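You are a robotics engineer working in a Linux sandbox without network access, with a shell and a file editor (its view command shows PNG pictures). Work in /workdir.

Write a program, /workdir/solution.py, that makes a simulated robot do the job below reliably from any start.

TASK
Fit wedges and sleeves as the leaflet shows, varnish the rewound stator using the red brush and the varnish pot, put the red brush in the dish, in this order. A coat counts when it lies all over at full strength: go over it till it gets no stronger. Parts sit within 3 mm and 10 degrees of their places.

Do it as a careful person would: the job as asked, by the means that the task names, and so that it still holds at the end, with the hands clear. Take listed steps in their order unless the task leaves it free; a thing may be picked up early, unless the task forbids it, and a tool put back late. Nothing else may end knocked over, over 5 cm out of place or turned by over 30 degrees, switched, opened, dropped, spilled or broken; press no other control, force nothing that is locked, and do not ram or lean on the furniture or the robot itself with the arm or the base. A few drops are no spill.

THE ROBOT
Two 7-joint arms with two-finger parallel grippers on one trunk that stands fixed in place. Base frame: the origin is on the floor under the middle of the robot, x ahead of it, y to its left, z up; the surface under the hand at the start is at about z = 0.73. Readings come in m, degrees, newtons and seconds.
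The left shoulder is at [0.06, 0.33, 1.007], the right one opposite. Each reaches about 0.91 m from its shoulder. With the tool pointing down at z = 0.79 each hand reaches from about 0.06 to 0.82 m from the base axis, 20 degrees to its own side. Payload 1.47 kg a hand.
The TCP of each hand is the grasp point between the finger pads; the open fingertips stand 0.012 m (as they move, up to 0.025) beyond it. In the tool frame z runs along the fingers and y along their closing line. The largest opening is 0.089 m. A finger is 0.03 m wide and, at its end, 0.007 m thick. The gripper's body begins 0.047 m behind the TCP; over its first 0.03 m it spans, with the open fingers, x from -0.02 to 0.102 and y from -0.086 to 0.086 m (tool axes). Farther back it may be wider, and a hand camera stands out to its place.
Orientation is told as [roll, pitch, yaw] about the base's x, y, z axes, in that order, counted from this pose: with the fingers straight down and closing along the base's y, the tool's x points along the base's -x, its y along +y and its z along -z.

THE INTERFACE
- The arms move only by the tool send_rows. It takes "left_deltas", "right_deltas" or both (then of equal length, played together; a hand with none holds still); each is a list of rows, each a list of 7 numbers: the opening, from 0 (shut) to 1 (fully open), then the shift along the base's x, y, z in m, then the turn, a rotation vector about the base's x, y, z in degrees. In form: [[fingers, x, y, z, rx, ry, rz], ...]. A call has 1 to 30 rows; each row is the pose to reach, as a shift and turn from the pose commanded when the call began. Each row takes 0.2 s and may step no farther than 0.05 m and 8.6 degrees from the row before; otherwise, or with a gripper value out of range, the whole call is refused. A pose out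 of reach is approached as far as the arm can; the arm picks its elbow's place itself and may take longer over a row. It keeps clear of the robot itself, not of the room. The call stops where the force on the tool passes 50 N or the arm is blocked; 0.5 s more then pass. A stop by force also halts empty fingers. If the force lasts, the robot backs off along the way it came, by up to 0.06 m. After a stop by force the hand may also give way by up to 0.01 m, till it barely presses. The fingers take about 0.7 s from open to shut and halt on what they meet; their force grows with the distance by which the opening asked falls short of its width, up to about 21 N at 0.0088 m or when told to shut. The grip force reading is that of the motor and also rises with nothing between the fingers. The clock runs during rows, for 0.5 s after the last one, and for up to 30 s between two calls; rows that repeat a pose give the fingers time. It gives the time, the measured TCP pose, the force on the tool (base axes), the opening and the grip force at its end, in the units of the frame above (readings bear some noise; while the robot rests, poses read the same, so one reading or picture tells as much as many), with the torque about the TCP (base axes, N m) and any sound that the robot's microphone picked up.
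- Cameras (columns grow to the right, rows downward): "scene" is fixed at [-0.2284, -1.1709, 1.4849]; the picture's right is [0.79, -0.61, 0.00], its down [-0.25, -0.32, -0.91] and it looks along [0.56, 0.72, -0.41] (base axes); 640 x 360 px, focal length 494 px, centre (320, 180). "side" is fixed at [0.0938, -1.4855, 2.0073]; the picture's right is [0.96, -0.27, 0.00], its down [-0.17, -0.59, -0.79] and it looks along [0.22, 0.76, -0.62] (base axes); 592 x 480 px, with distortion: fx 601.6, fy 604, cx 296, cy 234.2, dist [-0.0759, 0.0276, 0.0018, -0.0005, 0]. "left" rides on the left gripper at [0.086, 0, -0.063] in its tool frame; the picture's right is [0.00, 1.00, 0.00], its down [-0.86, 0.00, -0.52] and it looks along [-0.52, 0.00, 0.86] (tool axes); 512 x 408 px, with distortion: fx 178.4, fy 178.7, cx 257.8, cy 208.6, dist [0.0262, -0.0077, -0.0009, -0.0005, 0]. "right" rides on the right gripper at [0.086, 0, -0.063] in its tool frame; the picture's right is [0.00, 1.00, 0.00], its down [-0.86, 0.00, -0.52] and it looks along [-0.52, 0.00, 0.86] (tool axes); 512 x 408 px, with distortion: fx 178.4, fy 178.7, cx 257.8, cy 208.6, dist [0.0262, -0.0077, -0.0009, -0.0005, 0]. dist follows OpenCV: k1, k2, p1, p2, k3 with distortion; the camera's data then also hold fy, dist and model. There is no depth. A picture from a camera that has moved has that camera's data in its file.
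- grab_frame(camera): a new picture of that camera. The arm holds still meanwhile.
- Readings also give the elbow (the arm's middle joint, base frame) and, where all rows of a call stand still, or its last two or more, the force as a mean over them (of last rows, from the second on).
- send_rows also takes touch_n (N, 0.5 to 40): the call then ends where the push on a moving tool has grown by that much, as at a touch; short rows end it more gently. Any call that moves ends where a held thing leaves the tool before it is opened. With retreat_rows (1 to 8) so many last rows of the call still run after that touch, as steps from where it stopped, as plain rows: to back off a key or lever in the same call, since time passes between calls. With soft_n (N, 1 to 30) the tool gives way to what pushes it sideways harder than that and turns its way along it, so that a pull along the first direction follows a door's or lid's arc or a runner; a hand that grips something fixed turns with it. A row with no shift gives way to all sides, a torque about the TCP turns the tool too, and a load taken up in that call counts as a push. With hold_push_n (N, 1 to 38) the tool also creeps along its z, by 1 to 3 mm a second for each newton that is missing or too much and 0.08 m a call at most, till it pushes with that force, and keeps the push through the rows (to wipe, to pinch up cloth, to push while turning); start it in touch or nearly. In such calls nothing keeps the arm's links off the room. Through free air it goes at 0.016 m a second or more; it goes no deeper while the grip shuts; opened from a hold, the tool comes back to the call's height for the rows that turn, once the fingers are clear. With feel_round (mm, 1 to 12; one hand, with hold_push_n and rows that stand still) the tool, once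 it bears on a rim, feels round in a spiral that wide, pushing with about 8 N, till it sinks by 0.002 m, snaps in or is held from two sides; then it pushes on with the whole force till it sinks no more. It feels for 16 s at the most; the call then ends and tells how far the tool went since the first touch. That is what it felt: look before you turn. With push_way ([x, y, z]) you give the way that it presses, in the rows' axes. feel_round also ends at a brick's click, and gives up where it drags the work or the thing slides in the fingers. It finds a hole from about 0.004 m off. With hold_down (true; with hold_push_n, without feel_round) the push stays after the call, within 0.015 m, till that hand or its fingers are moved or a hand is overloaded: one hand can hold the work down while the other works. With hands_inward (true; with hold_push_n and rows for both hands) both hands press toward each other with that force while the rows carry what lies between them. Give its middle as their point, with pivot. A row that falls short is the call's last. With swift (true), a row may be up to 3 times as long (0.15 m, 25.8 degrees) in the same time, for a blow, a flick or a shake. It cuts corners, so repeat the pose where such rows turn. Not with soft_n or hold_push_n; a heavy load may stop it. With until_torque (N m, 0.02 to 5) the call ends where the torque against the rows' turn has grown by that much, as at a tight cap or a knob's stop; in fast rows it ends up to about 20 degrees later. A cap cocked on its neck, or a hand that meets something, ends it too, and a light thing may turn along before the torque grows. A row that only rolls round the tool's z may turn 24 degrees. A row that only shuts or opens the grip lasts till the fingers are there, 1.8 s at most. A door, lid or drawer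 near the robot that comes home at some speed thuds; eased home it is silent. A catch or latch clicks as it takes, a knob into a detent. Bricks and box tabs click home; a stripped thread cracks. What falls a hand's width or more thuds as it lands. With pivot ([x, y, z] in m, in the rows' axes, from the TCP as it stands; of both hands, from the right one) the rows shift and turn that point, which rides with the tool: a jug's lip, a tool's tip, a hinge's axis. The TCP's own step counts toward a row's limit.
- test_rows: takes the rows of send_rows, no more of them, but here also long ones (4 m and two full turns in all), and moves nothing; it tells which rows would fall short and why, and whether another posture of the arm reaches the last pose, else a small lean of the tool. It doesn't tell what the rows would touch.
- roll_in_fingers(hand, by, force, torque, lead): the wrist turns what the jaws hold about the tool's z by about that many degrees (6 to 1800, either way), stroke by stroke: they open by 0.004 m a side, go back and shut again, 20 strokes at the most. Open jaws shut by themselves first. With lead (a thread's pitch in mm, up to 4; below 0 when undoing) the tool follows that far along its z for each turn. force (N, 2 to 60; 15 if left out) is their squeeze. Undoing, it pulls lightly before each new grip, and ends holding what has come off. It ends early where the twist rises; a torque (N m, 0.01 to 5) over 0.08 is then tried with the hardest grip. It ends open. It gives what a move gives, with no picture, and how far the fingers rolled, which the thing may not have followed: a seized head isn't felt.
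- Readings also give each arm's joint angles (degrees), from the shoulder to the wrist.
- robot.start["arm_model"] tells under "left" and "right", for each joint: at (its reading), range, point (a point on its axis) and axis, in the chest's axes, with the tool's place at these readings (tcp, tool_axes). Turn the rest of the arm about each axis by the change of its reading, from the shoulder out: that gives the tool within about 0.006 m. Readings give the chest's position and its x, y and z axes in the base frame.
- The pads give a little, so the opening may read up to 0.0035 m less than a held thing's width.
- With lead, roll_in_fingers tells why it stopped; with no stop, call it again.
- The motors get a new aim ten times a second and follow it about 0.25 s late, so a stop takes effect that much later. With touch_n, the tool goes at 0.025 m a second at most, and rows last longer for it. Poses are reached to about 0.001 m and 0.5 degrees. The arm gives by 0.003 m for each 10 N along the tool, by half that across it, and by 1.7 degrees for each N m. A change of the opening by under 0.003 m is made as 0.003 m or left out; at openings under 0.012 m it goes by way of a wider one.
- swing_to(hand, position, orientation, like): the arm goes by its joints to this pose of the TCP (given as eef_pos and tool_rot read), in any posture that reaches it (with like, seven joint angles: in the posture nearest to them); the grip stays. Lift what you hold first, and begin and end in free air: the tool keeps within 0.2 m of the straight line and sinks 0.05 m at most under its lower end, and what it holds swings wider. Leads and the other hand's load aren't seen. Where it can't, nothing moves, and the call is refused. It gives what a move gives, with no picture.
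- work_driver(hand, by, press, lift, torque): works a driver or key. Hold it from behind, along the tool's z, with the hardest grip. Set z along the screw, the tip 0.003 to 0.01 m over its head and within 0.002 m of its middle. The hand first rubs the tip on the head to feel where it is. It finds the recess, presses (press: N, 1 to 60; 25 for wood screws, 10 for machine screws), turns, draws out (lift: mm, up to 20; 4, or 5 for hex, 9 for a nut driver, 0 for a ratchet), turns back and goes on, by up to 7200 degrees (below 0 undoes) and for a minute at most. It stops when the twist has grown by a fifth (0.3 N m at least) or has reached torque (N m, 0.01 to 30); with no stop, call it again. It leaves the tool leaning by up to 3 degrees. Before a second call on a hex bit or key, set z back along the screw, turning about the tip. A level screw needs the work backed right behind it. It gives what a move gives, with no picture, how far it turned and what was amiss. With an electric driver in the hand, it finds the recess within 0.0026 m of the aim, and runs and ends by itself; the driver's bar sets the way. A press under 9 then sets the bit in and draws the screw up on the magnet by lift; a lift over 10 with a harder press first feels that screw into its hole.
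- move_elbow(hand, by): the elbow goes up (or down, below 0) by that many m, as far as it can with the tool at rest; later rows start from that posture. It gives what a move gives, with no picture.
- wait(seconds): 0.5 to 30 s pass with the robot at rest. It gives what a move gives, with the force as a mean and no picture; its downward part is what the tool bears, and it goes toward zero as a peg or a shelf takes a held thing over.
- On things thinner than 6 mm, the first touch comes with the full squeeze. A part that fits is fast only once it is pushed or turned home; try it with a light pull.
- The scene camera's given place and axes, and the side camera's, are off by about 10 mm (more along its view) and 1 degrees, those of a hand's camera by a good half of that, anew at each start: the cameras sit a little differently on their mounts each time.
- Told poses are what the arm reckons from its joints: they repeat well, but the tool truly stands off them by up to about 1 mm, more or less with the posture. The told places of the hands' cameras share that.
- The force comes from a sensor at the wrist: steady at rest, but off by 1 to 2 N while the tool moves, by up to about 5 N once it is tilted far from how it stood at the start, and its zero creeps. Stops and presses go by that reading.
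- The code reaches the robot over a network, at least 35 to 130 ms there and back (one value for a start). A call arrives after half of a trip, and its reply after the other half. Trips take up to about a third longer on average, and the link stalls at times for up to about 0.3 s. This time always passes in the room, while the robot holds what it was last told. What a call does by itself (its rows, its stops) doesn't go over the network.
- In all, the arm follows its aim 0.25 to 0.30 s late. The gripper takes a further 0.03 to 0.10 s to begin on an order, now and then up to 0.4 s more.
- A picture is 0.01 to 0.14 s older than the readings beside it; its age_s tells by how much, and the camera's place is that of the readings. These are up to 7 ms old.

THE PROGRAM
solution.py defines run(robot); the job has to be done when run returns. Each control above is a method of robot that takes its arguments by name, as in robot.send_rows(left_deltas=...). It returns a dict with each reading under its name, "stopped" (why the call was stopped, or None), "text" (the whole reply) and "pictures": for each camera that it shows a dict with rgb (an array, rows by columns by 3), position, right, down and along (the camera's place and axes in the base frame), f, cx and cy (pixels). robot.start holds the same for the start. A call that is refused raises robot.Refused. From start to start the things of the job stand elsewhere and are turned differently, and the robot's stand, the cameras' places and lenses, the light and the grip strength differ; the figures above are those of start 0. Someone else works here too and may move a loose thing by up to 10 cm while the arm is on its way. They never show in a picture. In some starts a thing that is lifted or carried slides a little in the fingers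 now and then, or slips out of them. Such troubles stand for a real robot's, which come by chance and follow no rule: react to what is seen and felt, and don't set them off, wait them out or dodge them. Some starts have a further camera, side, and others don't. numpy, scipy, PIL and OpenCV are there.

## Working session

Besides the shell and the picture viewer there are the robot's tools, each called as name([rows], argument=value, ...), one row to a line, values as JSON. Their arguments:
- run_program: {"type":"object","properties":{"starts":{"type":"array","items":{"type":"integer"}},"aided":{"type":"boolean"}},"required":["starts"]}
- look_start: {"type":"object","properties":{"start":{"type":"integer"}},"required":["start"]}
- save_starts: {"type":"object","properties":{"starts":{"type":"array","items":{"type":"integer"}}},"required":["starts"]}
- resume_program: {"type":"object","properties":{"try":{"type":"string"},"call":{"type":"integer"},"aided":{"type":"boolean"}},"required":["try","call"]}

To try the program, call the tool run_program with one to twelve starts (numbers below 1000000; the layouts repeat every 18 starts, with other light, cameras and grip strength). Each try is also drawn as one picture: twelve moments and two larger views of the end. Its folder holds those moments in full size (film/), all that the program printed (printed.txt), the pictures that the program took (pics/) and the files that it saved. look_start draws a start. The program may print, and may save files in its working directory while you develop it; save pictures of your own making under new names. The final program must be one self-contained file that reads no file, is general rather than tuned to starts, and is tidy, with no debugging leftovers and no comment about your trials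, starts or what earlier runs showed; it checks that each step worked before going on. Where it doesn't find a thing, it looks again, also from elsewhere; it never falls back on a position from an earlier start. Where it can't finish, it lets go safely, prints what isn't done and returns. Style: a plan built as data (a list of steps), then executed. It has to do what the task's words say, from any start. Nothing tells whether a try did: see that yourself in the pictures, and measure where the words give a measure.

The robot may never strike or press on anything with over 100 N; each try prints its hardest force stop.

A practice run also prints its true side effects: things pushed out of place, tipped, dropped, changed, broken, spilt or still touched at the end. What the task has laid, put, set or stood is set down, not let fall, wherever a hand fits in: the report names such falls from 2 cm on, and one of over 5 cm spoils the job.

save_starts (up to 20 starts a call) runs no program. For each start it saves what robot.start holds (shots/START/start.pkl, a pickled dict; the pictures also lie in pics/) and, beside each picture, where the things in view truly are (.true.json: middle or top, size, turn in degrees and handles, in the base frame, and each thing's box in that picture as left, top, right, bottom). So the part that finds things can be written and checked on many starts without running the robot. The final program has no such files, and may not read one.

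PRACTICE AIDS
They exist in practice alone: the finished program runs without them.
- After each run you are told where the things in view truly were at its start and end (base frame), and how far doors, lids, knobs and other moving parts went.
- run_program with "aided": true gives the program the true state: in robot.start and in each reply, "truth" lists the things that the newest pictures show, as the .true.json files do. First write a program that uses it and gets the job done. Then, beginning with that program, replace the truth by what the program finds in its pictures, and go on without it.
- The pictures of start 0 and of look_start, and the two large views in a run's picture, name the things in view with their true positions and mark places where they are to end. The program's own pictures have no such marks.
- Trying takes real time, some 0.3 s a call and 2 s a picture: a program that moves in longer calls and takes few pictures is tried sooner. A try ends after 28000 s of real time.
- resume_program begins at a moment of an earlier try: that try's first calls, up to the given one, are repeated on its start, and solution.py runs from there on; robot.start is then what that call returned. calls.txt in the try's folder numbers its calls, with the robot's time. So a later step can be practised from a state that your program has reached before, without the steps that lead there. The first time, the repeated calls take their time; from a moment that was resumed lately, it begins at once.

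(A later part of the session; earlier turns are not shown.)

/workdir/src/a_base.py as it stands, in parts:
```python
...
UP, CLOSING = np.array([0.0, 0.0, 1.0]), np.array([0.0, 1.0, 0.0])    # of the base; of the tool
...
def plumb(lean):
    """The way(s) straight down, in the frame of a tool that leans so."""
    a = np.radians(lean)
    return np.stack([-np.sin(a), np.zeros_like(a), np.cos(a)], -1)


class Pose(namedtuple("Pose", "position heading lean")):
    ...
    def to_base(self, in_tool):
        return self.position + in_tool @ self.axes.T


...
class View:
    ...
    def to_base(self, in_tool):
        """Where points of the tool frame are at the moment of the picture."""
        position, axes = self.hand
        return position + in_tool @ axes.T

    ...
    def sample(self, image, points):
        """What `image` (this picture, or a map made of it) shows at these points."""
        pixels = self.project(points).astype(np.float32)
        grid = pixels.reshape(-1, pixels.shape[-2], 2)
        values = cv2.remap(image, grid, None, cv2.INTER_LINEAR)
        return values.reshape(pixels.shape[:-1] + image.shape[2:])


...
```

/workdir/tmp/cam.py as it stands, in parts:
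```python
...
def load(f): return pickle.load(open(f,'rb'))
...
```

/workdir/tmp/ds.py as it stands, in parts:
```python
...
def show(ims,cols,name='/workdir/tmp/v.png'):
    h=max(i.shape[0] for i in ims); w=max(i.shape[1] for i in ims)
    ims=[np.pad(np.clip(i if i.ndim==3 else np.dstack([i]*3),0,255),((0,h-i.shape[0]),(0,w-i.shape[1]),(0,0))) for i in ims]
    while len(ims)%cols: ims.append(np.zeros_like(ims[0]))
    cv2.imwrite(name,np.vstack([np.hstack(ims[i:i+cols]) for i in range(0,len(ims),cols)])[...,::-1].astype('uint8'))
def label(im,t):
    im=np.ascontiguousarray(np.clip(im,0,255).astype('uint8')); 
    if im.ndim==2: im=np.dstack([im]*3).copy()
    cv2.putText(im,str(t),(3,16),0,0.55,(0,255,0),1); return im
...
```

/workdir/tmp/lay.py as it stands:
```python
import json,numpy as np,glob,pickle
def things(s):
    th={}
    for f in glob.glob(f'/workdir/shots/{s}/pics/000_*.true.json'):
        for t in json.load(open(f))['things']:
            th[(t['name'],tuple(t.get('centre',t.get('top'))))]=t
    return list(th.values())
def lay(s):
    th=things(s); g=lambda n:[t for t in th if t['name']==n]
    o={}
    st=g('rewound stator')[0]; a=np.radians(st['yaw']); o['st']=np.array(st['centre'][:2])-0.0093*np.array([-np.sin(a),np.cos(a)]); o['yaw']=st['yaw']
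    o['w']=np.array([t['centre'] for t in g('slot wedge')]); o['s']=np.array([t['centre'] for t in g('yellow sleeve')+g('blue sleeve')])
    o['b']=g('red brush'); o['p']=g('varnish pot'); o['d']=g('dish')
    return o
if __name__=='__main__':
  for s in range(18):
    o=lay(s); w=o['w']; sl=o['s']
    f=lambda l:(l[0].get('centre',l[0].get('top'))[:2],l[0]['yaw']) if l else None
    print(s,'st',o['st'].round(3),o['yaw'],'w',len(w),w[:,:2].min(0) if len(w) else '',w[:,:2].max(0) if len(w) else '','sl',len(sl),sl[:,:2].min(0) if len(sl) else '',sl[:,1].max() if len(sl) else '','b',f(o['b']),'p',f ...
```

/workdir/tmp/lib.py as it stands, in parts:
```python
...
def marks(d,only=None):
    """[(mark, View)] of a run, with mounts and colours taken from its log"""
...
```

```bash
cd /workdir; cat src/g_paint.py src/h_plan.py src/dev.py
```

```text
# ---------------------------------------------------------- working the brush
HANDLE = Kind("brush", "red", 2 * BRUSH_HALF, (0.018, BRUSH_THICK), None)
GRIP_BEHIND, PAD = 0.050, np.array([0.002, 0.0, 0.019])    # the grip: behind the brush's middle, and in the tool
STATION = np.array([0.50, -0.30, 1.08])                    # where the hand turns with the brush, over everything
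PAINT_PUSH, STROKE = 2.5, 0.014                            # newtons; length
# Each round of strokes: the radius and the angle of its first stroke.
ROUNDS = ((0.073, 7.5), (0.065, 7.5), (0.069, 0.0), (0.075, 3.0), (0.063, 12.0), (0.069, 7.5), (0.073, 12.0), (0.065, 3.0))


def low_grip(place, floor, heading, lean):
    """The pose with the pads over that place and the fingertips just off the floor."""
    pose = Pose.putting(PAD, place, heading, lean)
    drop = FINGERTIP * np.cos(np.radians(lean)) + FINGER_HALF * abs(np.sin(np.radians(lean)))
    return pose._replace(position=at_height(pose.position, floor + 0.002 + drop))


def slid(hold, longer, turn):
    """The hold after the brush has slid out by so much, and turned about the pads."""
    length = (hold.tip - PAD) @ hold.down
    return hold._replace(tip=hold.tip - length * hold.down + (length + longer) * plumb(hold.lean + turn), lean=hold.lean + turn)


class Painter(Worker):
    """Varnishes the coils. The `inspector` looks at the stator for it."""

    def __init__(self, arm, bench, inspector):
        super().__init__(arm, bench)
        self.inspector, self.places, self.lost = inspector, {}, {BRUSH, POT, DISH}
        self.ends, self.coats, self.laid = None, [], False

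    def obstacles(self):
        round_it = np.arange(0.0, 360.0, 8.0)
        housing = self.stator.point(round_it[:, None], HOUSING, np.linspace(TABLE, 0.83, 8)).reshape(-1, 3)
        rim = self.places[POT].centre + POT_RADIUS * toward(round_it)
        return np.vstack([self.stator.coils(), self.stator.leads(), housing, rim, rim - 0.02 * UP, rim - 0.04 * UP])

    def ease(self, poses, gap):
        """How easy the worst of these poses is for the arm and for the room round the hand."""
        obstacles = self.obstacles()
        return min(min(self.arm.slack(pose), clearance(pose, gap, obstacles) / 0.012) for pose in poses)

    def miss(self, shape):
        self.lost.add(shape)
        return Trouble(f"the {shape.name} is not where it was")

    def find_things(self):
        """Looks all over the table for what is missed, and then closely at each."""
        wanted = self.lost - {BRUSH} if self.hold else set(self.lost)
        if not wanted:
            return
        found = set()
        for views in self.survey():
            for shape in wanted - found:
                place = spot(views, shape, self.stator)
                LOG('spot', shape.name, DBG['spot'], place and (place.centre.round(3), round(place.yaw)))
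                if place:
                    self.places[shape] = place
                    found.add(shape)
            if found == wanted:
                break
        else:
            raise Trouble("not to be seen: " + ", ".join(shape.name for shape in wanted - found))
        for shape in wanted:
            self.confirm(self.look_from(self.arm.pose_to_see(self.places[shape].centre, 1.08, 40, 10)), shape)
            self.lost.discard(shape)

    def prepare(self):
        """Learns how the camera sits on the hand."""
        self.inspector.find_stator()
        self.inspector.park()
        next(self.survey())
        self.calibrate(self.stator.centre)
        self.park()

    def confirm(self, view, shape):
        """Brings the place of a thing up to date by a close view."""
        place = measure(view, shape, self.stator, self.places[shape]); MARK(shape.name)
        LOG('measure', shape.name, DBG['measure'], place and (place.centre.round(4), round(place.yaw, 1)))
        if place is None:
            raise self.miss(shape)
        self.places[shape] = place

    def check_hold(self):
        """Looks at the brush in the hand and follows how it has slid. Returns the view."""
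        view, hold = self.arm.look(), self.hold
        ends = seen_ends(view)
        if ends is None:
            raise Trouble("the brush is not in the fingers")
        if self.ends is not None:
            goal = expected_ends(hold) + ends - self.ends
            change = least_squares(lambda x: expected_ends(slid(hold, x[0] / 1000, x[1])) - goal, np.zeros(2)).x
            self.hold = slid(hold, change[0] / 1000, change[1])
        LOG('hold', ends.round(1), expected_ends(self.hold).round(1), DBG['ends'], round(self.hold.lean, 1), (self.hold.tip * 1000).round(1))
        self.ends = ends
        return view

    def upright(self, points, tilts):
        """The easiest heading and lean with which the tip gets to all these points."""
        hold, outward = self.hold, self.arm.outward(points[0])
        options = [(min(0.6, self.ease([Pose.putting(hold.tip, point, outward + turn, hold.lean + tilt) for point in points],
                                       hold.gap)) - 0.001 * abs(turn - 55) - 0.02 * abs(tilt), outward + turn, hold.lean + tilt)
                   for turn in range(25, 111, 5) for tilt in tilts]
        LOG('upright', np.round(max(options), 2))
        return max(options)[1:]

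    def way_to_grip(self):
        brush = self.places[BRUSH]
        grip = brush.centre - GRIP_BEHIND * toward(brush.yaw)
        options = []
        for lean in (0, -10, -20):
            for askew in (0, 6, -6, 12, -12):
                pose = low_grip(grip, TABLE, brush.yaw + 180 + askew, lean)
                ease = min(0.6, self.ease([pose, pose.shifted(0.05 * UP)], 0.045))
                options.append((ease + 0.012 * lean - 0.02 * abs(askew), pose))
        LOG('grip ease', round(max(o[0] for o in options), 2))
        return max(options, key=lambda option: option[0])[1]

    def take_brush(self):
        arm = self.arm
        self.inspector.find_stator()
        self.inspector.park()
        self.find_things()
        if self.hold:
            return
        pose = self.way_to_grip()
        arm.set_fingers(0.045)
        self.turn_to(pose._replace(position=STATION))
        arm.travel(pose._replace(position=at_height(pose.position, 0.97)), pose.shifted(0.11 * UP))
        arm.move(pose.shifted(0.04 * UP), row_shift=0.005, touch_n=GUARD)
        self.confirm(arm.look(), BRUSH)
        brush = self.places[BRUSH]
        grip = at_height(brush.centre - GRIP_BEHIND * toward(brush.yaw), TABLE + BRUSH_THICK / 2)
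        pose = low_grip(grip, TABLE, pose.heading, pose.lean)
        arm.move(pose.shifted(0.02 * UP), pose.shifted(0.003 * UP), row_shift=0.005, touch_n=GUARD)
        arm.move(pose)
        arm.set_fingers(0.0)
        self.lost.add(BRUSH)
        LOG('grip', round(pose.lean), arm.gap)
        if abs(arm.gap - HANDLE.widths[0]) > 0.003:
            arm.set_fingers(0.045)
            raise Trouble("the brush is not in the fingers")
        lean = 90.0 + arm.pose.lean
        tip = (grip - arm.position) @ arm.axes * [1, 0, 1] + (GRIP_BEHIND + BRUSH_HALF) * plumb(lean)
        self.hold, self.ends, self.laid = Hold(HANDLE, tip, HANDLE.widths[0], lean), None, False
        self.check_hold(); MARK('gripped')
        arm.move(pose.shifted(0.02 * UP), pose.shifted(0.11 * UP), row_shift=0.02)
        self.check_hold(); MARK('held'); LOG('held', BTRUE(arm, self.hold))

    def over_pot(self, z):
        points = [at_height(self.places[POT].centre, height) for height in (z, DIP_DEPTH, POT_RIM + 0.02, CARRY_HEIGHT)]
        return Pose.putting(self.hold.tip, points[0], *self.upright(points[1:], (0, -10, -20)))

    def go_to_pot(self):
        pose = self.over_pot(CARRY_HEIGHT + 0.01)
        if self.arm.pose.lean < 40:
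            self.turn_to(pose._replace(position=STATION))
        self.arm.travel(pose)

    def dip(self):
        arm = self.arm
        self.go_to_pot()
        self.check_hold(); MARK('highpot')
        arm.travel(self.over_pot(POT_RIM + 0.04))
        view = self.check_hold(); MARK('overpot')
        pose = self.over_pot(DIP_DEPTH)
        try:
            arm.move(pose, row_shift=0.005, touch_n=4.0)
        except Trouble:
            raise self.miss(POT)
        arm.shift(np.zeros((3, 3)))
        arm.move(pose.shifted(0.055 * UP), row_shift=0.012)
        arm.shift(np.zeros((5, 3)))
        self.check_hold(); MARK('dipped'); LOG('dipped', BTRUE(arm, self.hold))
        arm.travel(pose.shifted((CARRY_HEIGHT + 0.01 - DIP_DEPTH) * UP))

    def touch_down(self):
        """Lowers the tip onto the coil by millimetres. Returns the force that was read in free air."""
        arm = self.arm
        free = arm.rest()[2]
        for _ in range(22):
            arm.shift([-0.001 * UP] * 2)
            if arm.force[2] - free > 0.8:
                short = arm.to_base(self.hold.tip)[2] - COIL_TOP
                LOG('touch', _, round(short * 1000, 1), free, arm.force)
                self.hold = slid(self.hold, short, 0.0)
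                return free
        raise self.bench.miss("the brush does not meet the coil")

    def brush_over(self, angles, radius):
        """Makes a short stroke at each of these angles of the coils.

        The strokes run along the fingers' closing line: across it, the drag would turn the brush in the grip.
        """
        arm = self.arm
        middles = self.stator.point(angles, radius, COIL_TOP)
        heading, lean = self.upright(middles, (0, 2, 4))
        arm.travel(Pose.putting(self.hold.tip, at_height(middles[0], CARRY_HEIGHT + 0.01), heading, lean))
        arm.move(Pose.putting(self.hold.tip, middles[0] + 0.025 * UP, heading, lean), row_shift=0.005, touch_n=4.0)
        self.check_hold(); MARK('hover')
        arm.move(Pose.putting(self.hold.tip, middles[0] + 0.008 * UP, heading, lean), row_shift=0.005, touch_n=4.0)
        free, at, half, lift = self.touch_down(), middles[0], STROKE / 2 * toward(heading + 90.0), 0.005 * UP
        deeper = 0.0005; out = []
        for middle in middles:
            half = half * np.copysign(1.0, (middle - at) @ half)
            start, end = middle - half, middle + half
            path = np.array([at + lift] * 2 + [start + lift] * 2 + [start] * 2 + [middle] + [end] * 3)
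            stopped = arm.shift(path - at - deeper * UP)
            if stopped:
                raise Trouble(stopped)
            push, at = arm.force[2] - free, end
            deeper = np.clip((PAINT_PUSH - push) * 0.0002, -0.001, 0.0005)
            out.append(f'{push:.1f}')
        LOG('strokes', *out, ((arm.to_base(self.hold.tip) - end) * 1000).round(1))
        pose = arm.pose
        arm.move(pose.shifted(0.01 * UP), pose.shifted((CARRY_HEIGHT + 0.01 - COIL_TOP) * UP), row_shift=0.02)
        self.check_hold(); MARK('painted'); LOG('painted', BTRUE(arm, self.hold))

    def varnish(self):
        """Goes round the coils, half of them with each dip, till a round makes the coat no stronger."""
        if not self.coats:
            self.inspector.find_stator()
            self.coats.append(self.inspector.see_coat())
        self.take_brush()
        for radius, first in ROUNDS[len(self.coats) - 1:]:
            for half in (0.0, 180.0):
                self.dip()
                self.brush_over(first + half + np.arange(0.0, 180.0, 15.0), radius)
            self.go_to_pot()
            self.coats.append(self.inspector.see_coat())
            gain, strength = self.coats[-1] - self.coats[-2], self.coats[-1] - self.coats[0]
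            LOG('coat', len(self.coats) - 1, 'gain', np.sort(gain.ravel())[[0, 24, -3, -2, -1]].round(2), 'strength', np.sort(strength.ravel())[[0, 1, 2, 24, -1]].round(2))
            SAVE(dict(coat=self.coats[-1]))
            if len(self.coats) > 3 and gain.max() < 0.05 and strength.min() > 0.07:
                return
        raise Trouble("the coat does not get even")

    def way_to_lay(self):
        """The poses by which the brush, tip first, comes to lie in the dish."""
        dish, hold = self.places[DISH], self.hold
        length = (hold.tip - PAD) @ hold.down
        options = []
        for turn in (0, 180):
            for askew in (0, 6, -6):
                heading = dish.yaw + turn + askew
                for slope in (4, 12, 20, 30, 40, 50):
                    grip = dish.centre + (length - BRUSH_HALF) * toward(heading)
                    flat = low_grip(grip, DISH_FLOOR, heading, slope + hold.lean - 90)
                    poses = [flat.shifted(length * ((np.cos(s) - 1) * toward(heading) + np.sin(s) * UP))
                             for s in np.radians(np.linspace(slope, 0, slope // 2 + 1))]
                    ease = min(0.6, self.ease([poses[0].shifted(0.03 * UP), flat], 0.036))
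                    options.append((ease - 0.004 * slope - 0.02 * abs(askew), poses))
        LOG('lay', round(max(o[0] for o in options), 2))
        return max(options, key=lambda option: option[0])[1]

    def let_go(self):
        """Lays the brush in the dish."""
        arm, first = self.arm, self.way_to_lay()[0]
        self.turn_to(first._replace(position=STATION))
        centre = self.places[DISH].centre
        self.confirm(self.look_from(arm.pose_to_see(centre, 1.06, first.heading - arm.outward(centre), max(first.lean, 0), 8.0)), DISH)
        self.check_hold()
        poses = self.way_to_lay()
        first = poses[0]
        arm.travel(first._replace(position=at_height(first.position, 1.0)), first.shifted(0.10 * UP))
        try:
            arm.move(first.shifted(0.015 * UP), *poses, row_shift=0.004, touch_n=GUARD)
        except Trouble:
            if arm.position[2] > poses[-1].position[2] + 0.006:
                raise self.miss(DISH)
        LOG('laid', round(first.lean), arm.force, BTRUE(arm, self.hold))
        arm.set_fingers(0.036)
        self.hold = None
        arm.move(poses[-1].shifted(0.02 * UP), poses[-1].shifted(0.11 * UP), row_shift=0.02)

    def put_away(self):
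        self.take_brush()
        self.let_go()
        self.arm.look(); MARK('laid')


# ------------------------------------------------------------------- the plan
Step = namedtuple("Step", "name action arguments", defaults=[()])
TRIES = 5


def make_plan(fitter, painter):
    slots = range(0, SLOT_COUNT, 2)
    plan = [Step("take the right hand aside", painter.park), Step("take the left hand aside", fitter.park),
            Step("find the stator", fitter.find_stator), Step("adjust the right camera", painter.prepare)]
    plan += [Step(f"fit wedge {count + 1}", fitter.fit, (WEDGE, slots[count:])) for count in range(len(slots))]
    for colour, kind in SLEEVES.items():
        leads = [angle for angle, lead_colour in LEADS if lead_colour == colour]
        plan += [Step(f"fit {kind.name} {count + 1}", fitter.fit, (kind, leads[count:])) for count in range(len(leads))]
    return plan + [Step("varnish the coils", painter.varnish), Step("put the brush in the dish", painter.put_away),
                   Step("take the right hand clear", painter.park), Step("take the left hand clear", fitter.park)]


def attempt(step, workers):
    """Tries a step till it has worked; after a trouble, both hands first get out of the way."""
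    for count in range(TRIES):
        try:
            for worker in workers if count else ():
                worker.park()
            step.action(*step.arguments)
            return True
        except Trouble as trouble:
            print(f"{step.name}: {trouble}"[:110]); LOG('TROUBLE', step.name, trouble)
    return False


def give_up(worker):
    """Lets go of what the hand holds, and takes it aside."""
    try:
        worker.park()
        if worker.hold:
            worker.let_go()
            worker.park()
    except Trouble as trouble:
        print(f"The {worker.arm.side} hand stays where it is: {trouble}")


def run(robot):
    bench = Bench()
    fitter = Fitter(Arm(robot, "left"), bench)
    painter = Painter(Arm(robot, "right"), bench, fitter)
    plan = make_plan(fitter, painter)
    while plan and attempt(plan[0], (painter, fitter)):
        plan.pop(0)
    if plan:
        give_up(painter)
        give_up(fitter)
        print("Not done:", ", ".join(step.name for step in plan))
    else:
        print("Done.")

# ---- development wrapper (not part of the final program)
import pickle, time, traceback
class Rec:
    def __init__(s,robot):
        s._r=robot; s.start=robot.start; s.Refused=robot.Refused; s.log=[('start',{},s._strip(robot.start))]; s.truth=robot.start.get('truth'); s.t=0
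    def _strip(s,r):
        r=dict(r)
        if r.get('pictures'): r['pictures']={k:{**v,'rgb':cv2.imencode('.png',v['rgb'])[1]} for k,v in r['pictures'].items()}
        return r
    def __getattr__(s,n):
        f=getattr(s._r,n)
        def g(**kw):
            r=f(**kw); s.log.append((n,kw,s._strip(r)))
            if 'truth' in r: s.truth=r['truth']
            s.t=r.get('time_s',s.t)
            if r.get('stopped') and not kw.get('touch_n'): LOG('STOPPED',r['stopped'])
            return r
        return g
    def mark(s,name): s.log[-1][1]['_mark']=name
_run=run
def run(robot):
    global REC
    REC=Rec(robot)
    try: _run(REC)
    except Exception: traceback.print_exc(file=_LOGF); _LOGF.flush(); print('CRASH',traceback.format_exc().splitlines()[-1][:100])
    finally: pickle.dump(REC.log,open('log.pkl','wb'))
_LOGF=open('log.txt','w')
def LOG(*a): print(len(REC.log)-1,*a,file=_LOGF,flush=True)
def MARK(name): REC.mark(f'{name}_{len(REC.log)-1}')
def TRUE(arm,hold):
    """true tip minus believed tip (tool frame), from the nearest true thing of that kind"""
    if not REC.truth: return ''
    arm.rest()
    mid=arm.position+arm.axes@(hold.tip-hold.down*hold.kind.length/2)
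    ts=[t for t in REC.truth if hold.kind.name in t['name']]
    if not ts: return 'true:none'
    t=min(ts,key=lambda t:np.linalg.norm(t['centre']-mid))
    SAVE(dict(true=(t['centre']-mid)@arm.axes,tilt=t.get('tilt')))
    return f"true centre off {((t['centre']-mid)@arm.axes*1000).round(1)} tilt {t.get('tilt')}"
def SAVE(d): REC.log[-1][1].setdefault('_data',[]).append(d)
def BTRUE(arm,hold):
    """true brush against the believed hold: centre offset (along, pivot side, y) in mm and pivot in degrees"""
    if not REC.truth: return ''
    arm.rest()
    ts=[t for t in REC.truth if t['name']=='red brush']
    if not ts: return 'true:none'
    t=ts[0]; mid=arm.to_base(hold.tip-hold.down*BRUSH_HALF); e=(t['centre']-mid)@arm.axes*1000
    side=np.array([hold.down[2],0,-hold.down[0]]); SAVE(dict(hold=tuple(hold[1:]),true=t))
    return f"along {e@hold.down:.1f} side {e@side:.1f} y {e[1]:.1f} tilt {t['tilt']} expect {arm.pose.lean+90-hold.lean:.0f}"
```

```bash
cd /workdir; cat tmp/lib.py tmp/c2.py tmp/e4.py; ls runs | tail -20; tail -30 runs/027_start118/log.txt; grep -n "hold\|TROUBLE" runs/027_start122/log.txt | head -20
```

```text
import sys,glob,time
from ds import *
from lay import lay
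import os
for f in sorted(glob.glob('/workdir/src/[a-w]_*.py')): exec(compile(open(f).read(),f,'exec'))
num=lambda d:int(d.split('start')[1])
ODD=set(range(1,18,2))
import pickle,re,types
class FR:
    Refused=RuntimeError
    start={'stopped':None,**{s+k:v for s in('left','right') for k,v in {'_tool_rot':[0,0,0],'_eef_pos':[.3,0,1.2],'_force':[0,0,0],'_finger_gap':0}.items()}}
def mkview(p,mount=np.zeros(6),col=np.ones(3)):
    a=Arm(FR,p['side']); a.read({**p['reading'],'stopped':None}); a.mount=mount; a.table_colour=col
    v=View(p,a); v.p=p; return v
def marks(d,only=None):
    """[(mark, View)] of a run, with mounts and colours taken from its log"""
    log=loadlog(d); out=[]; last=None; mounts={'left':np.zeros(6),'right':np.zeros(6)}; st=None
    for l in open(d+'/log.txt'):
        m=re.match(r'\d+ stator (\w+ )?\[(.*?)\] (\S+) \[(.*?)\]',l)
        if m:
            side=(m[1] or 'left').strip(); mounts[side]=np.array(m[4].split(),float)/1000
            if side=='left' : st=Stator(np.array(m[2].split(),float),float(m[3]))
    P=[]
    for i,(n,kw,r) in enumerate(log):
        if 'left_eef_pos' in r: last=r
        if n=='grab_frame': P.append(dict(r['pictures'][kw['camera']],reading=last,side=kw['camera'],call=i,mark=kw.get('_mark','')))
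    col={s:table_colour_in([mkview(p) for p in [q for q in P if q['side']==s][:2]]) for s in {p['side'] for p in P}}
    for p in P:
        if only is None or p['mark'].split('_')[0] in only: out.append((p['mark'],mkview(p,mounts[p['side']],col[p['side']])))
    return out,st,log
def data(log,key): return [(i,x) for i,(n,kw,r) in enumerate(log) for x in kw.get('_data',[]) if key in x]
from lib import *
ims=[]
d=sys.argv[1]; M,st,log=marks(d); seen=set()
for m,v in M:
    k=m.split('_')[0]
    if k in sys.argv[2:] and k not in seen: seen.add(k); ims.append(label(v.p['rgb'],m))
show(ims,3,'/workdir/tmp/v2.png')
from lib import *
import pickle
rows=[]
for d in sorted(glob.glob('/workdir/runs/02[45]*')):
    M,st,log=marks(d)
    for m,v in M:
        if m.split('_')[0] in('held','dipped','painted','hover','overpot','overdish'):
            pos,ax=v.hand; cam=(v.position-pos)@ax
            ang=np.arange(15,75,.1); dirs=np.stack([-np.sin(np.radians(ang)),0*ang,np.cos(np.radians(ang))],-1)
            pts=cam*[1,0,1]+dirs[:,None]*0.13+np.linspace(-.002,.002,5)[:,None]*[0,1,0]
            red=v.sample(tint(v,'red'),pos+pts@ax.T).mean(1); rgb=v.sample(v.rgb,pos+pts@ax.T).mean(1)
            rows.append(np.hstack([np.repeat(np.clip(rgb*130,0,255)[None],8,0),np.repeat(np.clip(red*255,0,255)[None,:,None].repeat(3,2),8,0)]))
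            if m.startswith('held'): print(d[-8:],red[::12].round(1))
    rows.append(np.zeros_like(rows[-1])+[0,255,0])
show([np.vstack(rows)],1)
022_start29
024_start0
024_start16
024_start3
025_start0
025_start16
026_start18
026_start29
027_start109
027_start111
027_start112
027_start114
027_start115
027_start116
027_start118
027_start119
027_start120
027_start122
027_start123
027_start124
949 hold [30.1 60.4] [34.1 63.8] [0.56 0.34] 91.4 [-124.8    0.    17.4]
949 upright [ 0.57 91.33 91.37]
955 hold [28.9 60.4] [32.9 63.7] [0.52 0.32] 92.2 [-122.7    0.    15.6]
956 dipped along 2.2 side 0.2 y -0.4 tilt 90 expect 89
957 upright [ 0.59 84.89 92.19]
962 hold [30.1 60.4] [34.1 63.8] [0.55 0.41] 91.3 [-124.9    0.    17.4]
973 touch 8 -0.2 2.2 [3.1 0.1 3.3]
985 strokes 2.7 2.7 2.4 2.7 2.0 2.6 2.6 1.9 2.7 2.2 2.5 2.2 [ 1.7 -0.1 -0.3]
988 hold [30.1 60.6] [33.9 63.9] [0.55 0.43] 91.9 [-124.7    0.    16.2]
989 painted along -0.1 side -0.6 y 0.1 tilt 90 expect 90
989 upright [ 0.57 91.33 91.88]
997 refit (18, array([-0.04,  0.02, -0.  ]), 0.16)
1001 coat 3 gain [-0.02  0.01  0.02  0.03  0.03] strength [0.16 0.18 0.18 0.34 0.53]
1003 lay 0.58
1013 measure dish 0.83 (array([ 0.5433, -0.4097,  0.744 ]), np.float64(15.5))
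1015 TROUBLE put the brush in the dish the brush is not in the fingers
1024 lay 0.58
1033 measure dish 0.83 (array([ 0.5431, -0.4098,  0.744 ]), np.float64(15.3))
1035 TROUBLE put the brush in the dish the brush is not in the fingers
1044 lay 0.58
1053 measure dish 0.83 (array([ 0.543, -0.41 ,  0.744]), np.float64(15.5))
1055 TROUBLE put the brush in the dish the brush is not in the fingers
1064 lay 0.58
1073 measure dish 0.83 (array([ 0.5422, -0.4102,  0.744 ]), np.float64(15.4))
1075 TROUBLE put the brush in the dish the brush is not in the fingers
1084 lay 0.58
1093 measure dish 0.82 (array([ 0.5428, -0.4102,  0.744 ]), np.float64(15.3))
1095 TROUBLE put the brush in the dish the brush is not in the fingers
1100 lay 0.58
1109 measure dish 0.83 (array([ 0.5424, -0.41  ,  0.744 ]), np.float64(15.4))
136:654 TROUBLE varnish the coils the brush is not in the fingers
138:675 hold [29.5 59.6] [36.  59.3] [0.35 0.33] 80.1 [-123.7    0.    44.5]
140:678 hold [29.9 59.6] [36.4 59.3] [0.39 0.35] 79.9 [-124.5    0.    45.1]
142:684 hold [18.6 59.6] [25.1 59.3] [0.3  0.39] 88.0 [-107.7    0.    26.3]
145:692 hold [30.5 59.6] [37.  59.3] [0.52 0.43] 79.5 [-125.5    0.    46.1]
148:725 hold [30.4 59.7] [34.3 58.7] [0.45 0.3 ] 79.7 [-119.2    0.    44.5]
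151:730 hold [28.7 59.6] [32.5 58.6] [0.32 0.31] 80.8 [-116.5    0.    41.8]
153:733 hold [29.8 59.7] [33.7 58.7] [0.43 0.36] 80.1 [-118.2    0.    43.6]
155:739 hold [30.5 59.7] [34.4 58.7] [0.52 0.39] 79.8 [-119.5    0.    44.5]
158:746 hold [30.6 59.7] [34.4 58.7] [0.5  0.35] 79.7 [-119.5    0.    44.5]
161:774 hold [30.3 59.9] [33.7 58.7] [0.49 0.4 ] 80.3 [-118.5    0.    43.2]
167:791 hold [30.4 59.9] [33.7 58.8] [0.49 0.33] 80.3 [-118.6    0.    43.1]
169:794 hold [29.8 59.9] [33.2 58.8] [0.38 0.38] 80.7 [-117.9    0.    42.1]
171:800 hold [30.4 59.9] [33.8 58.8] [0.53 0.39] 80.3 [-118.7    0.    43.2]
174:807 hold [30.4 59.9] [33.8 58.8] [0.5  0.45] 80.3 [-118.7    0.    43.2]
177:834 hold [30.2 60.4] [33.7 59.3] [0.45 0.41] 81.6 [-119.7    0.    40.5]
180:839 hold [30.1 60.3] [33.6 59.2] [0.49 0.33] 81.4 [-119.3    0.    40.8]
182:842 hold [29.8 60.3] [33.3 59.2] [0.44 0.37] 81.6 [-118.9    0.    40.4]
184:848 hold [30.2 60.4] [33.7 59.3] [0.52 0.4 ] 81.6 [-119.7    0.    40.4]
187:855 hold [30.2 60.3] [33.7 59.2] [0.51 0.4 ] 81.4 [-119.4    0.    40.9]
```

```bash
cd /workdir/tmp; cat > s1.py <<'E'
from lib import *
ims=[]
for d,calls in (('118',(1015,955,962)),('122',(654,684,692))):
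    M,st,log=marks('/workdir/runs/027_start'+d)
    for m,v in M:
        if v.p['call'] in calls:
            ims.append(label(cv2.resize(v.p['rgb'][110:408,160:356],None,fx=2,fy=2,interpolation=cv2.INTER_CUBIC),f"{d} {v.p['call']} {m}"))
show(ims,3,'/workdir/tmp/v2.png')
E
python s1.py
```

```text
(no output)
```

View /workdir/tmp/v2.png

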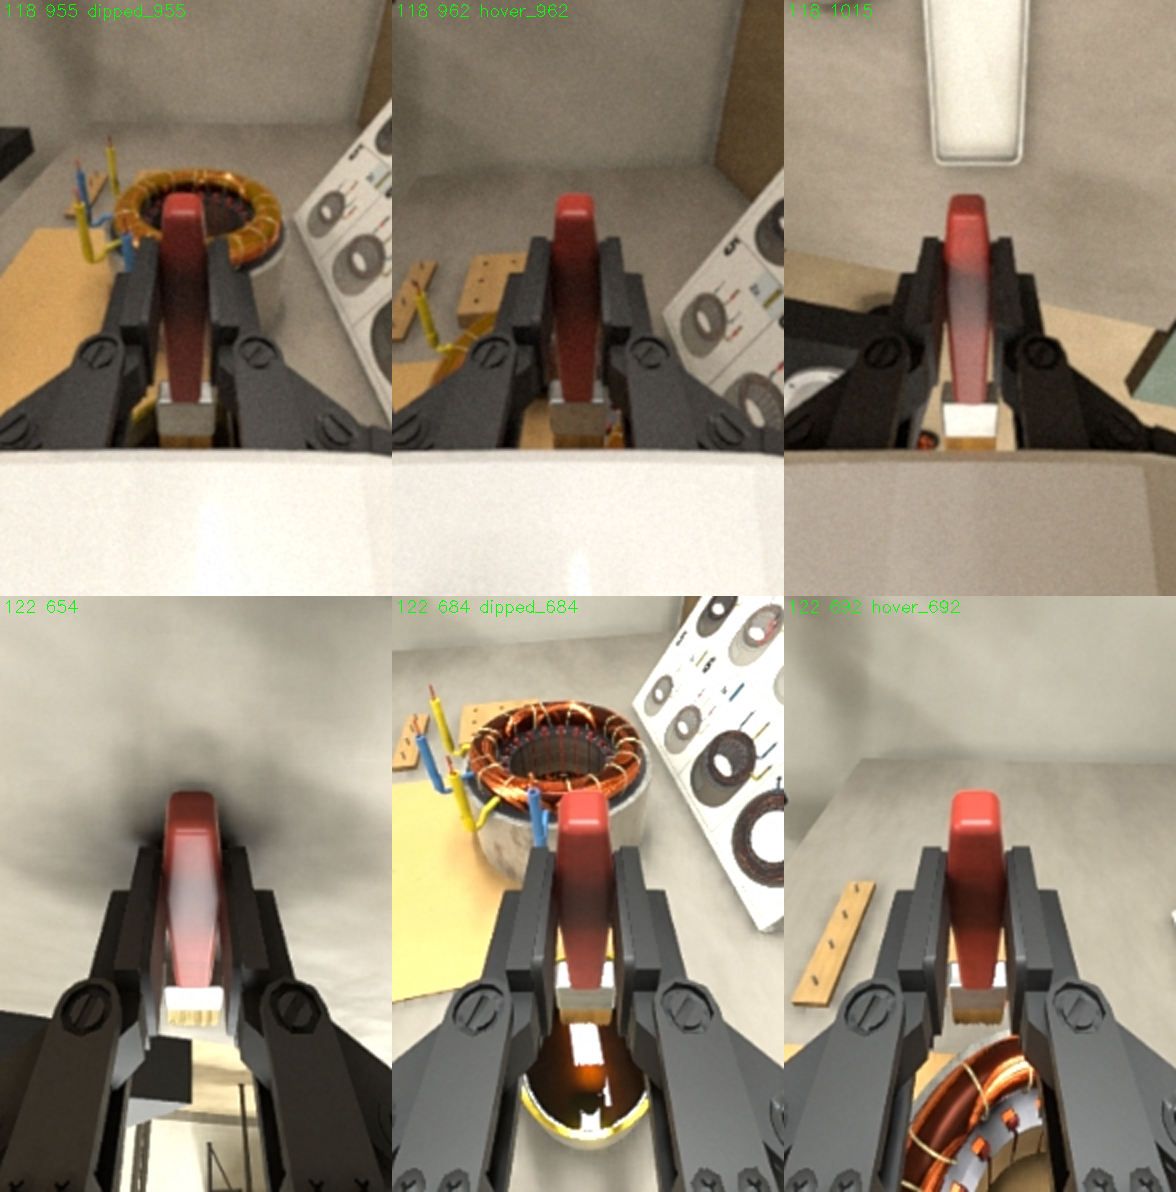

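```bash
cd /workdir/tmp; cat > s2.py <<'E'
from lib import *
import pickle
out=[]
for d in sorted(glob.glob('/workdir/runs/02[67]*')):
    M,st,log=marks(d)
    for m,v in M:
        if v.p['side']=='right' and abs(v.gap-0.018)<0.003:
            pos,ax=v.hand
            ang=np.linspace(10,80,701)
            pts=((v.position-pos)@ax*[1,0,1]+0.13*plumb(ang)[:,None])+np.linspace(-.024,.024,49)[:,None]*CLOSING
            rgb=v.sample(v.rgb,v.to_base(pts))
            out.append((d[-3:],v.p['call'],m,rgb.astype(np.float16)))
pickle.dump(out,open('strips.pkl','wb')); print(len(out))
E
time python s2.py
cat > s3.py <<'E'
from lib import *
S=pickle.load(open('strips.pkl','rb'))
rows=[]
for n,c,m,rgb in S:
    rgb=rgb.astype(np.float32)
    mid=rgb[:,21:28].mean(1)
    red=(mid[:,0]-mid[:,1]-2*abs(mid[:,1]-mid[:,2]))/(mid.mean(1)+.15)
    rows.append(np.hstack([np.repeat(np.clip(mid*150,0,255)[None],3,0),np.repeat(np.clip(red*300,0,255)[None,:,None].repeat(3,2),3,0)]))
cv2.imwrite('v2.png',np.vstack(rows)[...,::-1].astype(np.uint8))
E
python s3.py
```

```text
437
real	0m27.409s
user	0m17.323s
sys	0m10.198s
```

View /workdir/tmp/v2.png

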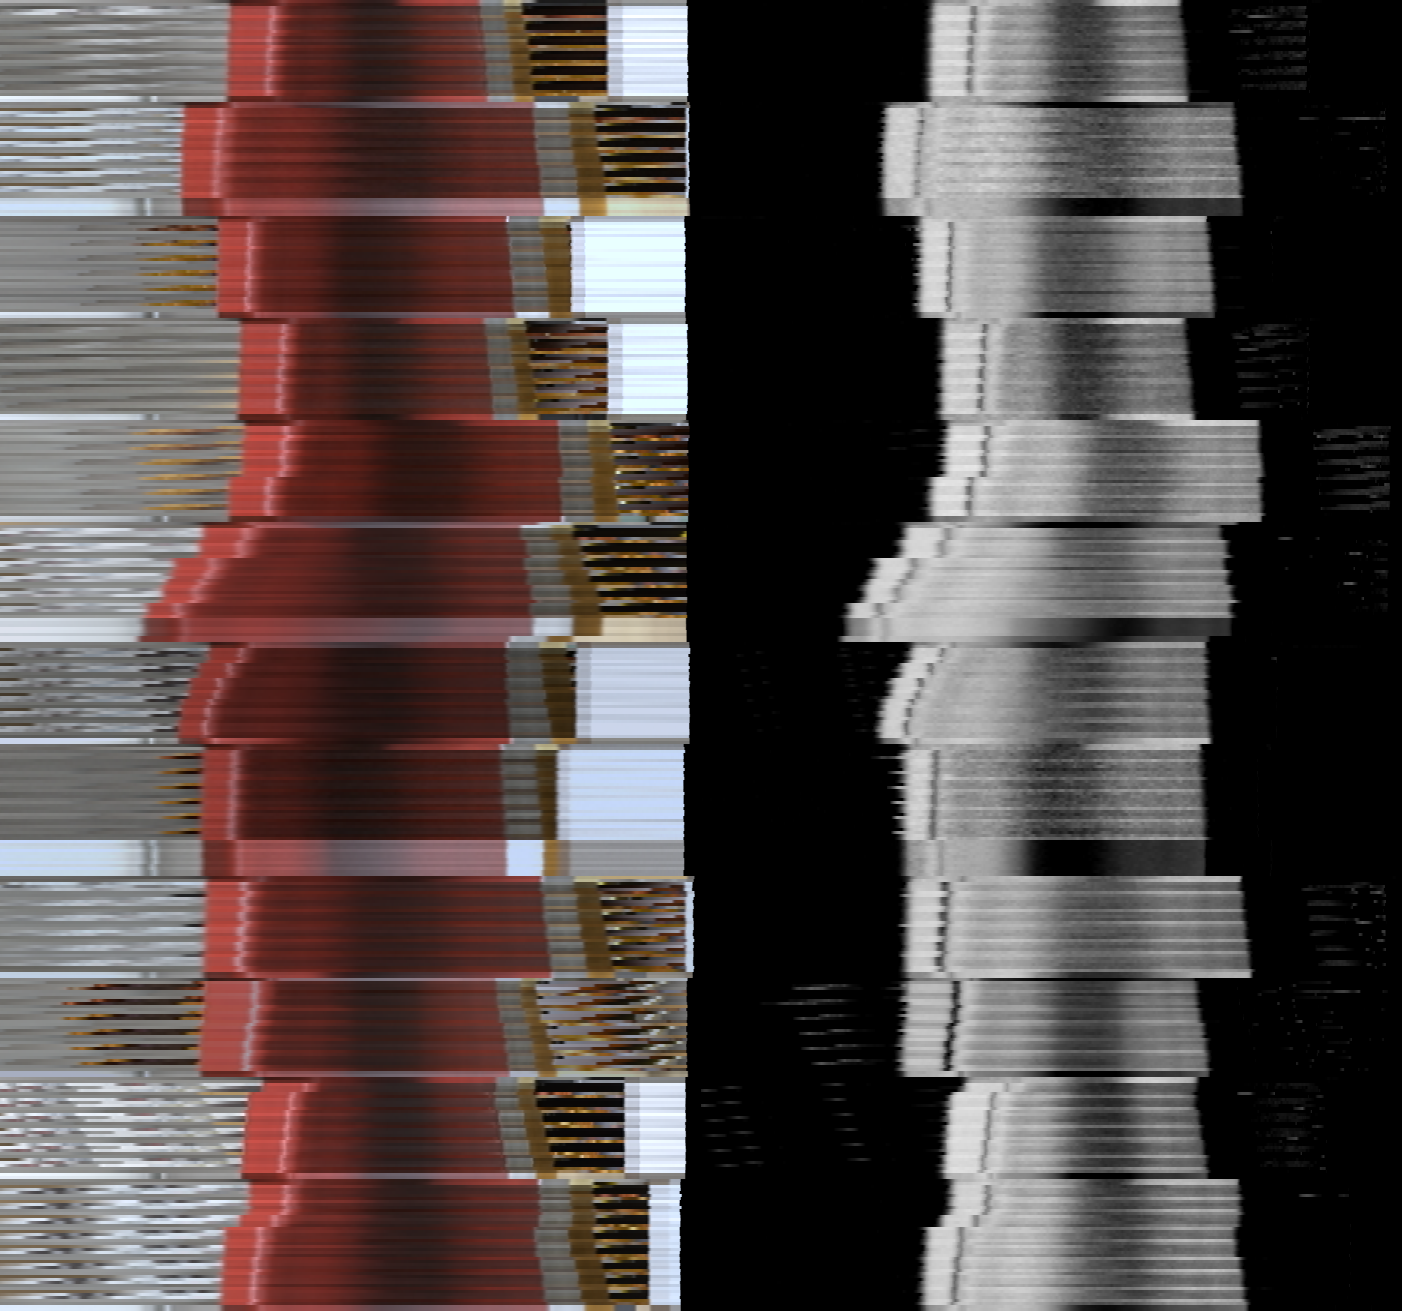

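```bash
cd /workdir; for s in 115 114 124; do echo == $s; grep -E "hold|strokes|painted|touch . |touch .. .*\]$" runs/027_start$s/log.txt | awk '$1>600' | cut -c1-110 | head -42; done | head -100
```

```text
== 115
797 hold [30.3 63.7] [34.4 63.1] [0.35 0.32] 90.1 [-126.1    0.    21.6]
800 hold [30.4 62. ] [34.5 61.4] [0.47 0.3 ] 85.9 [-124.2    0.    31. ]
813 hold [30.4 62. ] [34.5 61.3] [0.54 0.38] 85.7 [-124.     0.    31.2]
816 hold [30.3 62. ] [34.4 61.4] [0.53 0.36] 85.8 [-124.    0.   31.]
822 hold [30.4 62. ] [34.5 61.3] [0.53 0.36] 85.7 [-124.1    0.    31.3]
829 hold [30.3 62. ] [34.4 61.4] [0.53 0.39] 86.0 [-124.     0.    30.6]
841 touch 9 -0.9 -5.7 [ 1.8  0.2 -2.9]
853 strokes 3.2 3.0 3.9 3.1 3.1 2.9 2.9 2.7 2.8 2.8 3.1 3.0 [1.2 1.3 0.2]
856 hold [29.8 62.6] [33.5 61.9] [0.53 0.47] 87.8 [-123.1    0.    26.7]
857 painted along 0.3 side -0.8 y 1.3 tilt 89 expect 88
862 hold [29.9 62.5] [33.6 61.8] [0.51 0.37] 87.5 [-123.2    0.    27.3]
865 hold [30.  62.6] [33.7 61.8] [0.53 0.37] 87.5 [-123.4    0.    27.4]
871 hold [30.1 62.6] [33.8 61.8] [0.52 0.38] 87.4 [-123.5    0.    27.4]
879 hold [29.9 62.6] [33.6 61.9] [0.54 0.46] 87.7 [-123.2    0.    26.8]
890 touch 8 0.3 -6.2 [ 1.9  0.4 -3.4]
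902 strokes 3.5 2.8 3.0 2.9 3.0 3.2 3.3 0.6 2.8 3.3 3.1 3.0 [-0.4  1.4 -0.2]
905 hold [29.7 63. ] [33.5 62.3] [0.53 0.39] 88.7 [-123.6    0.    24.6]
906 painted along -0.1 side -1.5 y 0.3 tilt 89 expect 89
920 hold [27.3 62.3] [31.1 61.6] [0.48 0.39] 88.9 [-118.9    0.    24.1]
923 hold [27.4 62.3] [31.3 61.6] [0.53 0.36] 88.7 [-119.1    0.    24.5]
929 hold [27.5 62.4] [31.4 61.6] [0.53 0.37] 88.8 [-119.3    0.    24.3]
936 hold [27.4 62.4] [31.2 61.7] [0.53 0.4 ] 89.0 [-119.1    0.    24. ]
947 touch 8 -0.2 -5.8 [ 1.8  0.5 -3. ]
959 strokes 2.6 2.8 3.2 3.2 3.0 2.9 2.8 2.6 2.6 2.5 2.5 2.8 [-0.   0.2 -0.1]
962 hold [27.2 62.8] [30.9 62.1] [0.53 0.48] 90.3 [-119.1    0.    21.2]
963 painted along -0.4 side -0.7 y 1.2 tilt 89 expect 89
968 hold [27.  62.7] [30.7 62. ] [0.5  0.39] 90.1 [-118.7    0.    21.6]
971 hold [27.2 62.7] [30.9 61.9] [0.52 0.36] 89.9 [-118.9    0.    22. ]
977 hold [26.8 62.6] [30.5 61.8] [0.54 0.39] 90.0 [-118.1    0.    21.8]
985 hold [26.6 62.6] [30.3 61.8] [0.55 0.47] 90.2 [-117.9    0.    21.4]
996 touch 8 -0.1 -6.2 [ 1.8  0.5 -4. ]
1008 strokes 2.4 2.8 2.6 2.5 2.5 2.4 2.6 2.6 2.7 0.7 2.7 3.6 [-0.   0.6 -0.6]
1011 hold [26.3 63.2] [30.  62.4] [0.54 0.4 ] 91.9 [-117.9    0.    17.8]
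1012 painted along -0.4 side -1.7 y -0.1 tilt 89 expect 88
1026 hold [26.3 63.1] [29.9 62.3] [0.49 0.42] 91.7 [-117.7    0.    18.3]
1029 hold [26.4 63. ] [30.1 62.2] [0.54 0.38] 91.4 [-117.9    0.    18.8]
1035 hold [26.4 63.1] [30.1 62.3] [0.53 0.41] 91.6 [-118.     0.    18.5]
1043 hold [26.2 63.2] [29.9 62.4] [0.54 0.38] 92.0 [-117.7    0.    17.7]
1054 touch 8 -0.4 -6.3 [ 1.8  0.5 -4.3]
1066 strokes 2.8 3.6 2.8 3.2 3.4 2.5 0.6 3.2 2.8 2.7 2.9 0.6 [0.5 1.4 0.2]
1069 hold [26.1 63.7] [29.5 62.8] [0.53 0.47] 93.4 [-117.4    0.    14.7]
1070 painted along 0.0 side -1.4 y 1.2 tilt 89 expect 88
== 114
651 hold [34.6 65.8] [35.1 63.4] [0.45 0.59] 89.8 [-126.4    0.    20.8]
654 hold [34.6 65.8] [35.1 63.4] [0.54 0.6 ] 89.8 [-126.4    0.    20.9]
666 hold [34.5 65.8] [35.  63.5] [0.58 0.42] 90.0 [-126.3    0.    20.5]
669 hold [34.4 65.8] [34.9 63.5] [0.48 0.45] 90.0 [-126.1    0.    20.3]
675 hold [34.5 65.8] [35.  63.5] [0.55 0.46] 90.0 [-126.2    0.    20.4]
683 hold [34.4 65.9] [34.9 63.5] [0.56 0.55] 90.1 [-126.2    0.    20.2]
696 touch 10 -0.7 0.1 [-1.5 -0.8  2.7]
708 strokes 2.9 3.3 2.8 2.6 3.0 2.8 3.4 2.6 2.2 2.9 2.6 3.2 [-0.6  0.2 -1.1]
711 hold [34.3 65.9] [34.4 63.4] [0.56 0.43] 90.2 [-125.2    0.    19.9]
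712 painted along -0.2 side -1.5 y 0.7 tilt 90 expect 90
716 hold [34.3 65.8] [34.5 63.4] [0.58 0.42] 90.0 [-125.2    0.    20.3]
719 hold [34.1 65.8] [34.3 63.4] [0.46 0.46] 90.1 [-124.9    0.    20.1]
725 hold [34.2 65.8] [34.4 63.3] [0.56 0.47] 90.0 [-125.     0.    20.3]
732 hold [34.3 65.9] [34.5 63.4] [0.55 0.44] 90.3 [-125.3    0.    19.8]
743 touch 8 -0.3 -0.1 [-1.8 -1.6  3.2]
755 strokes 3.0 2.8 3.5 3.0 2.7 2.8 3.0 0.5 3.1 2.8 2.9 2.9 [ 0.9  0.5 -0.5]
758 hold [34.1 65.9] [34.1 63.5] [0.55 0.53] 90.6 [-124.6    0.    19.1]
759 painted along 1.1 side -1.8 y 0.6 tilt 89 expect 89
773 hold [34.3 66. ] [34.3 63.5] [0.58 0.43] 90.6 [-125.1    0.    19.1]
776 hold [34.1 66.1] [34.2 63.6] [0.45 0.46] 90.8 [-124.8    0.    18.6]
782 hold [34.3 66.1] [34.3 63.6] [0.55 0.46] 90.8 [-125.2    0.    18.6]
790 hold [34.2 66.1] [34.2 63.6] [0.56 0.56] 90.8 [-125.     0.    18.6]
802 touch 9 0.2 -0.3 [-1.4 -0.7  2.8]
814 strokes 3.3 3.7 3.7 3.4 3.0 3.2 3.4 3.3 3.1 0.7 3.5 3.7 [-0.4  0.2 -0.7]
817 hold [34.2 66.2] [34.3 63.8] [0.55 0.44] 91.2 [-125.2    0.    17.7]
818 painted along -0.0 side -1.6 y 0.7 tilt 90 expect 89
822 hold [34.3 66.2] [34.4 63.7] [0.58 0.43] 91.1 [-125.4    0.    18. ]
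825 hold [34.1 66.2] [34.2 63.8] [0.46 0.45] 91.2 [-125.1    0.    17.7]
831 hold [33.  65.8] [33.1 63.4] [0.52 0.46] 91.1 [-122.9    0.    18. ]
838 hold [32.9 65.8] [33.  63.3] [0.56 0.47] 91.1 [-122.7    0.    18.1]
850 touch 9 -0.1 0.0 [-1.5 -0.9  2.6]
862 strokes 2.7 3.3 2.7 3.0 3.4 3.1 3.1 2.8 2.4 2.8 2.8 2.2 [ 0.6  0.5 -0.8]
865 hold [32.8 66. ] [32.9 63.5] [0.56 0.51] 91.6 [-122.7    0.    17. ]
866 painted along 0.5 side -1.9 y 1.1 tilt 90 expect 90
880 hold [33. 66.] [33.1 63.5] [0.56 0.43] 91.6 [-122.9    0.    16.9]
883 hold [32.7 66. ] [32.8 63.6] [0.5  0.46] 91.8 [-122.5    0.    16.5]
889 hold [32.9 66. ] [33.  63.5] [0.51 0.47] 91.6 [-122.7    0.    17. ]
897 hold [32.8 66. ] [32.9 63.5] [0.55 0.55] 91.6 [-122.6    0.    16.9]
908 touch 8 0.0 0.2 [-1.6 -0.8  1.8]
920 strokes 2.6 2.9 2.8 2.7 2.3 2.6 2.9 2.3 -0.2 2.6 2.7 2.9 [-0.6  0.3 -0.8]
923 hold [32.8 66. ] [32.9 63.6] [0.55 0.46] 91.8 [-122.6    0.    16.5]
924 painted along 0.3 side -1.3 y 0.1 tilt 90 expect 90
== 124
682 hold [35.  63.8] [34.4 63.2] [0.52 0.53] 89.8 [-125.1    0.    21. ]
685 hold [35.  63.7] [34.4 63.2] [0.56 0.53] 89.7 [-125.1    0.    21.3]
698 hold [35.  63.8] [34.3 63.2] [0.54 0.37] 89.9 [-125.     0.    20.7]
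701 hold [35.  63.9] [34.3 63.3] [0.52 0.32] 90.0 [-125.1    0.    20.6]
707 hold [34.9 63.7] [34.3 63.2] [0.54 0.33] 89.8 [-124.8    0.    21. ]
714 hold [35.1 64. ] [34.5 63.4] [0.55 0.39] 90.2 [-125.4    0.    20. ]
722 touch 5 1.7 -0.1 [-0.8  0.3  1. ]
734 strokes 3.1 3.3 0.6 3.0 2.9 2.7 2.8 1.6 3.0 2.8 0.5 3.0 [ 0.3 -0.7  0.1]
737 hold [34.9 64. ] [35.1 63.6] [0.55 0.52] 90.4 [-126.7    0.    19.8]
738 painted along 0.2 side -0.4 y 0.1 tilt 89 expect 89
743 hold [34.8 63.8] [35.  63.5] [0.55 0.35] 90.1 [-126.5    0.    20.4]
746 hold [34.8 63.9] [35.  63.5] [0.52 0.33] 90.1 [-126.5    0.    20.3]
752 hold [35.1 64. ] [35.2 63.7] [0.54 0.35] 90.4 [-127.1    0.    19.7]
```

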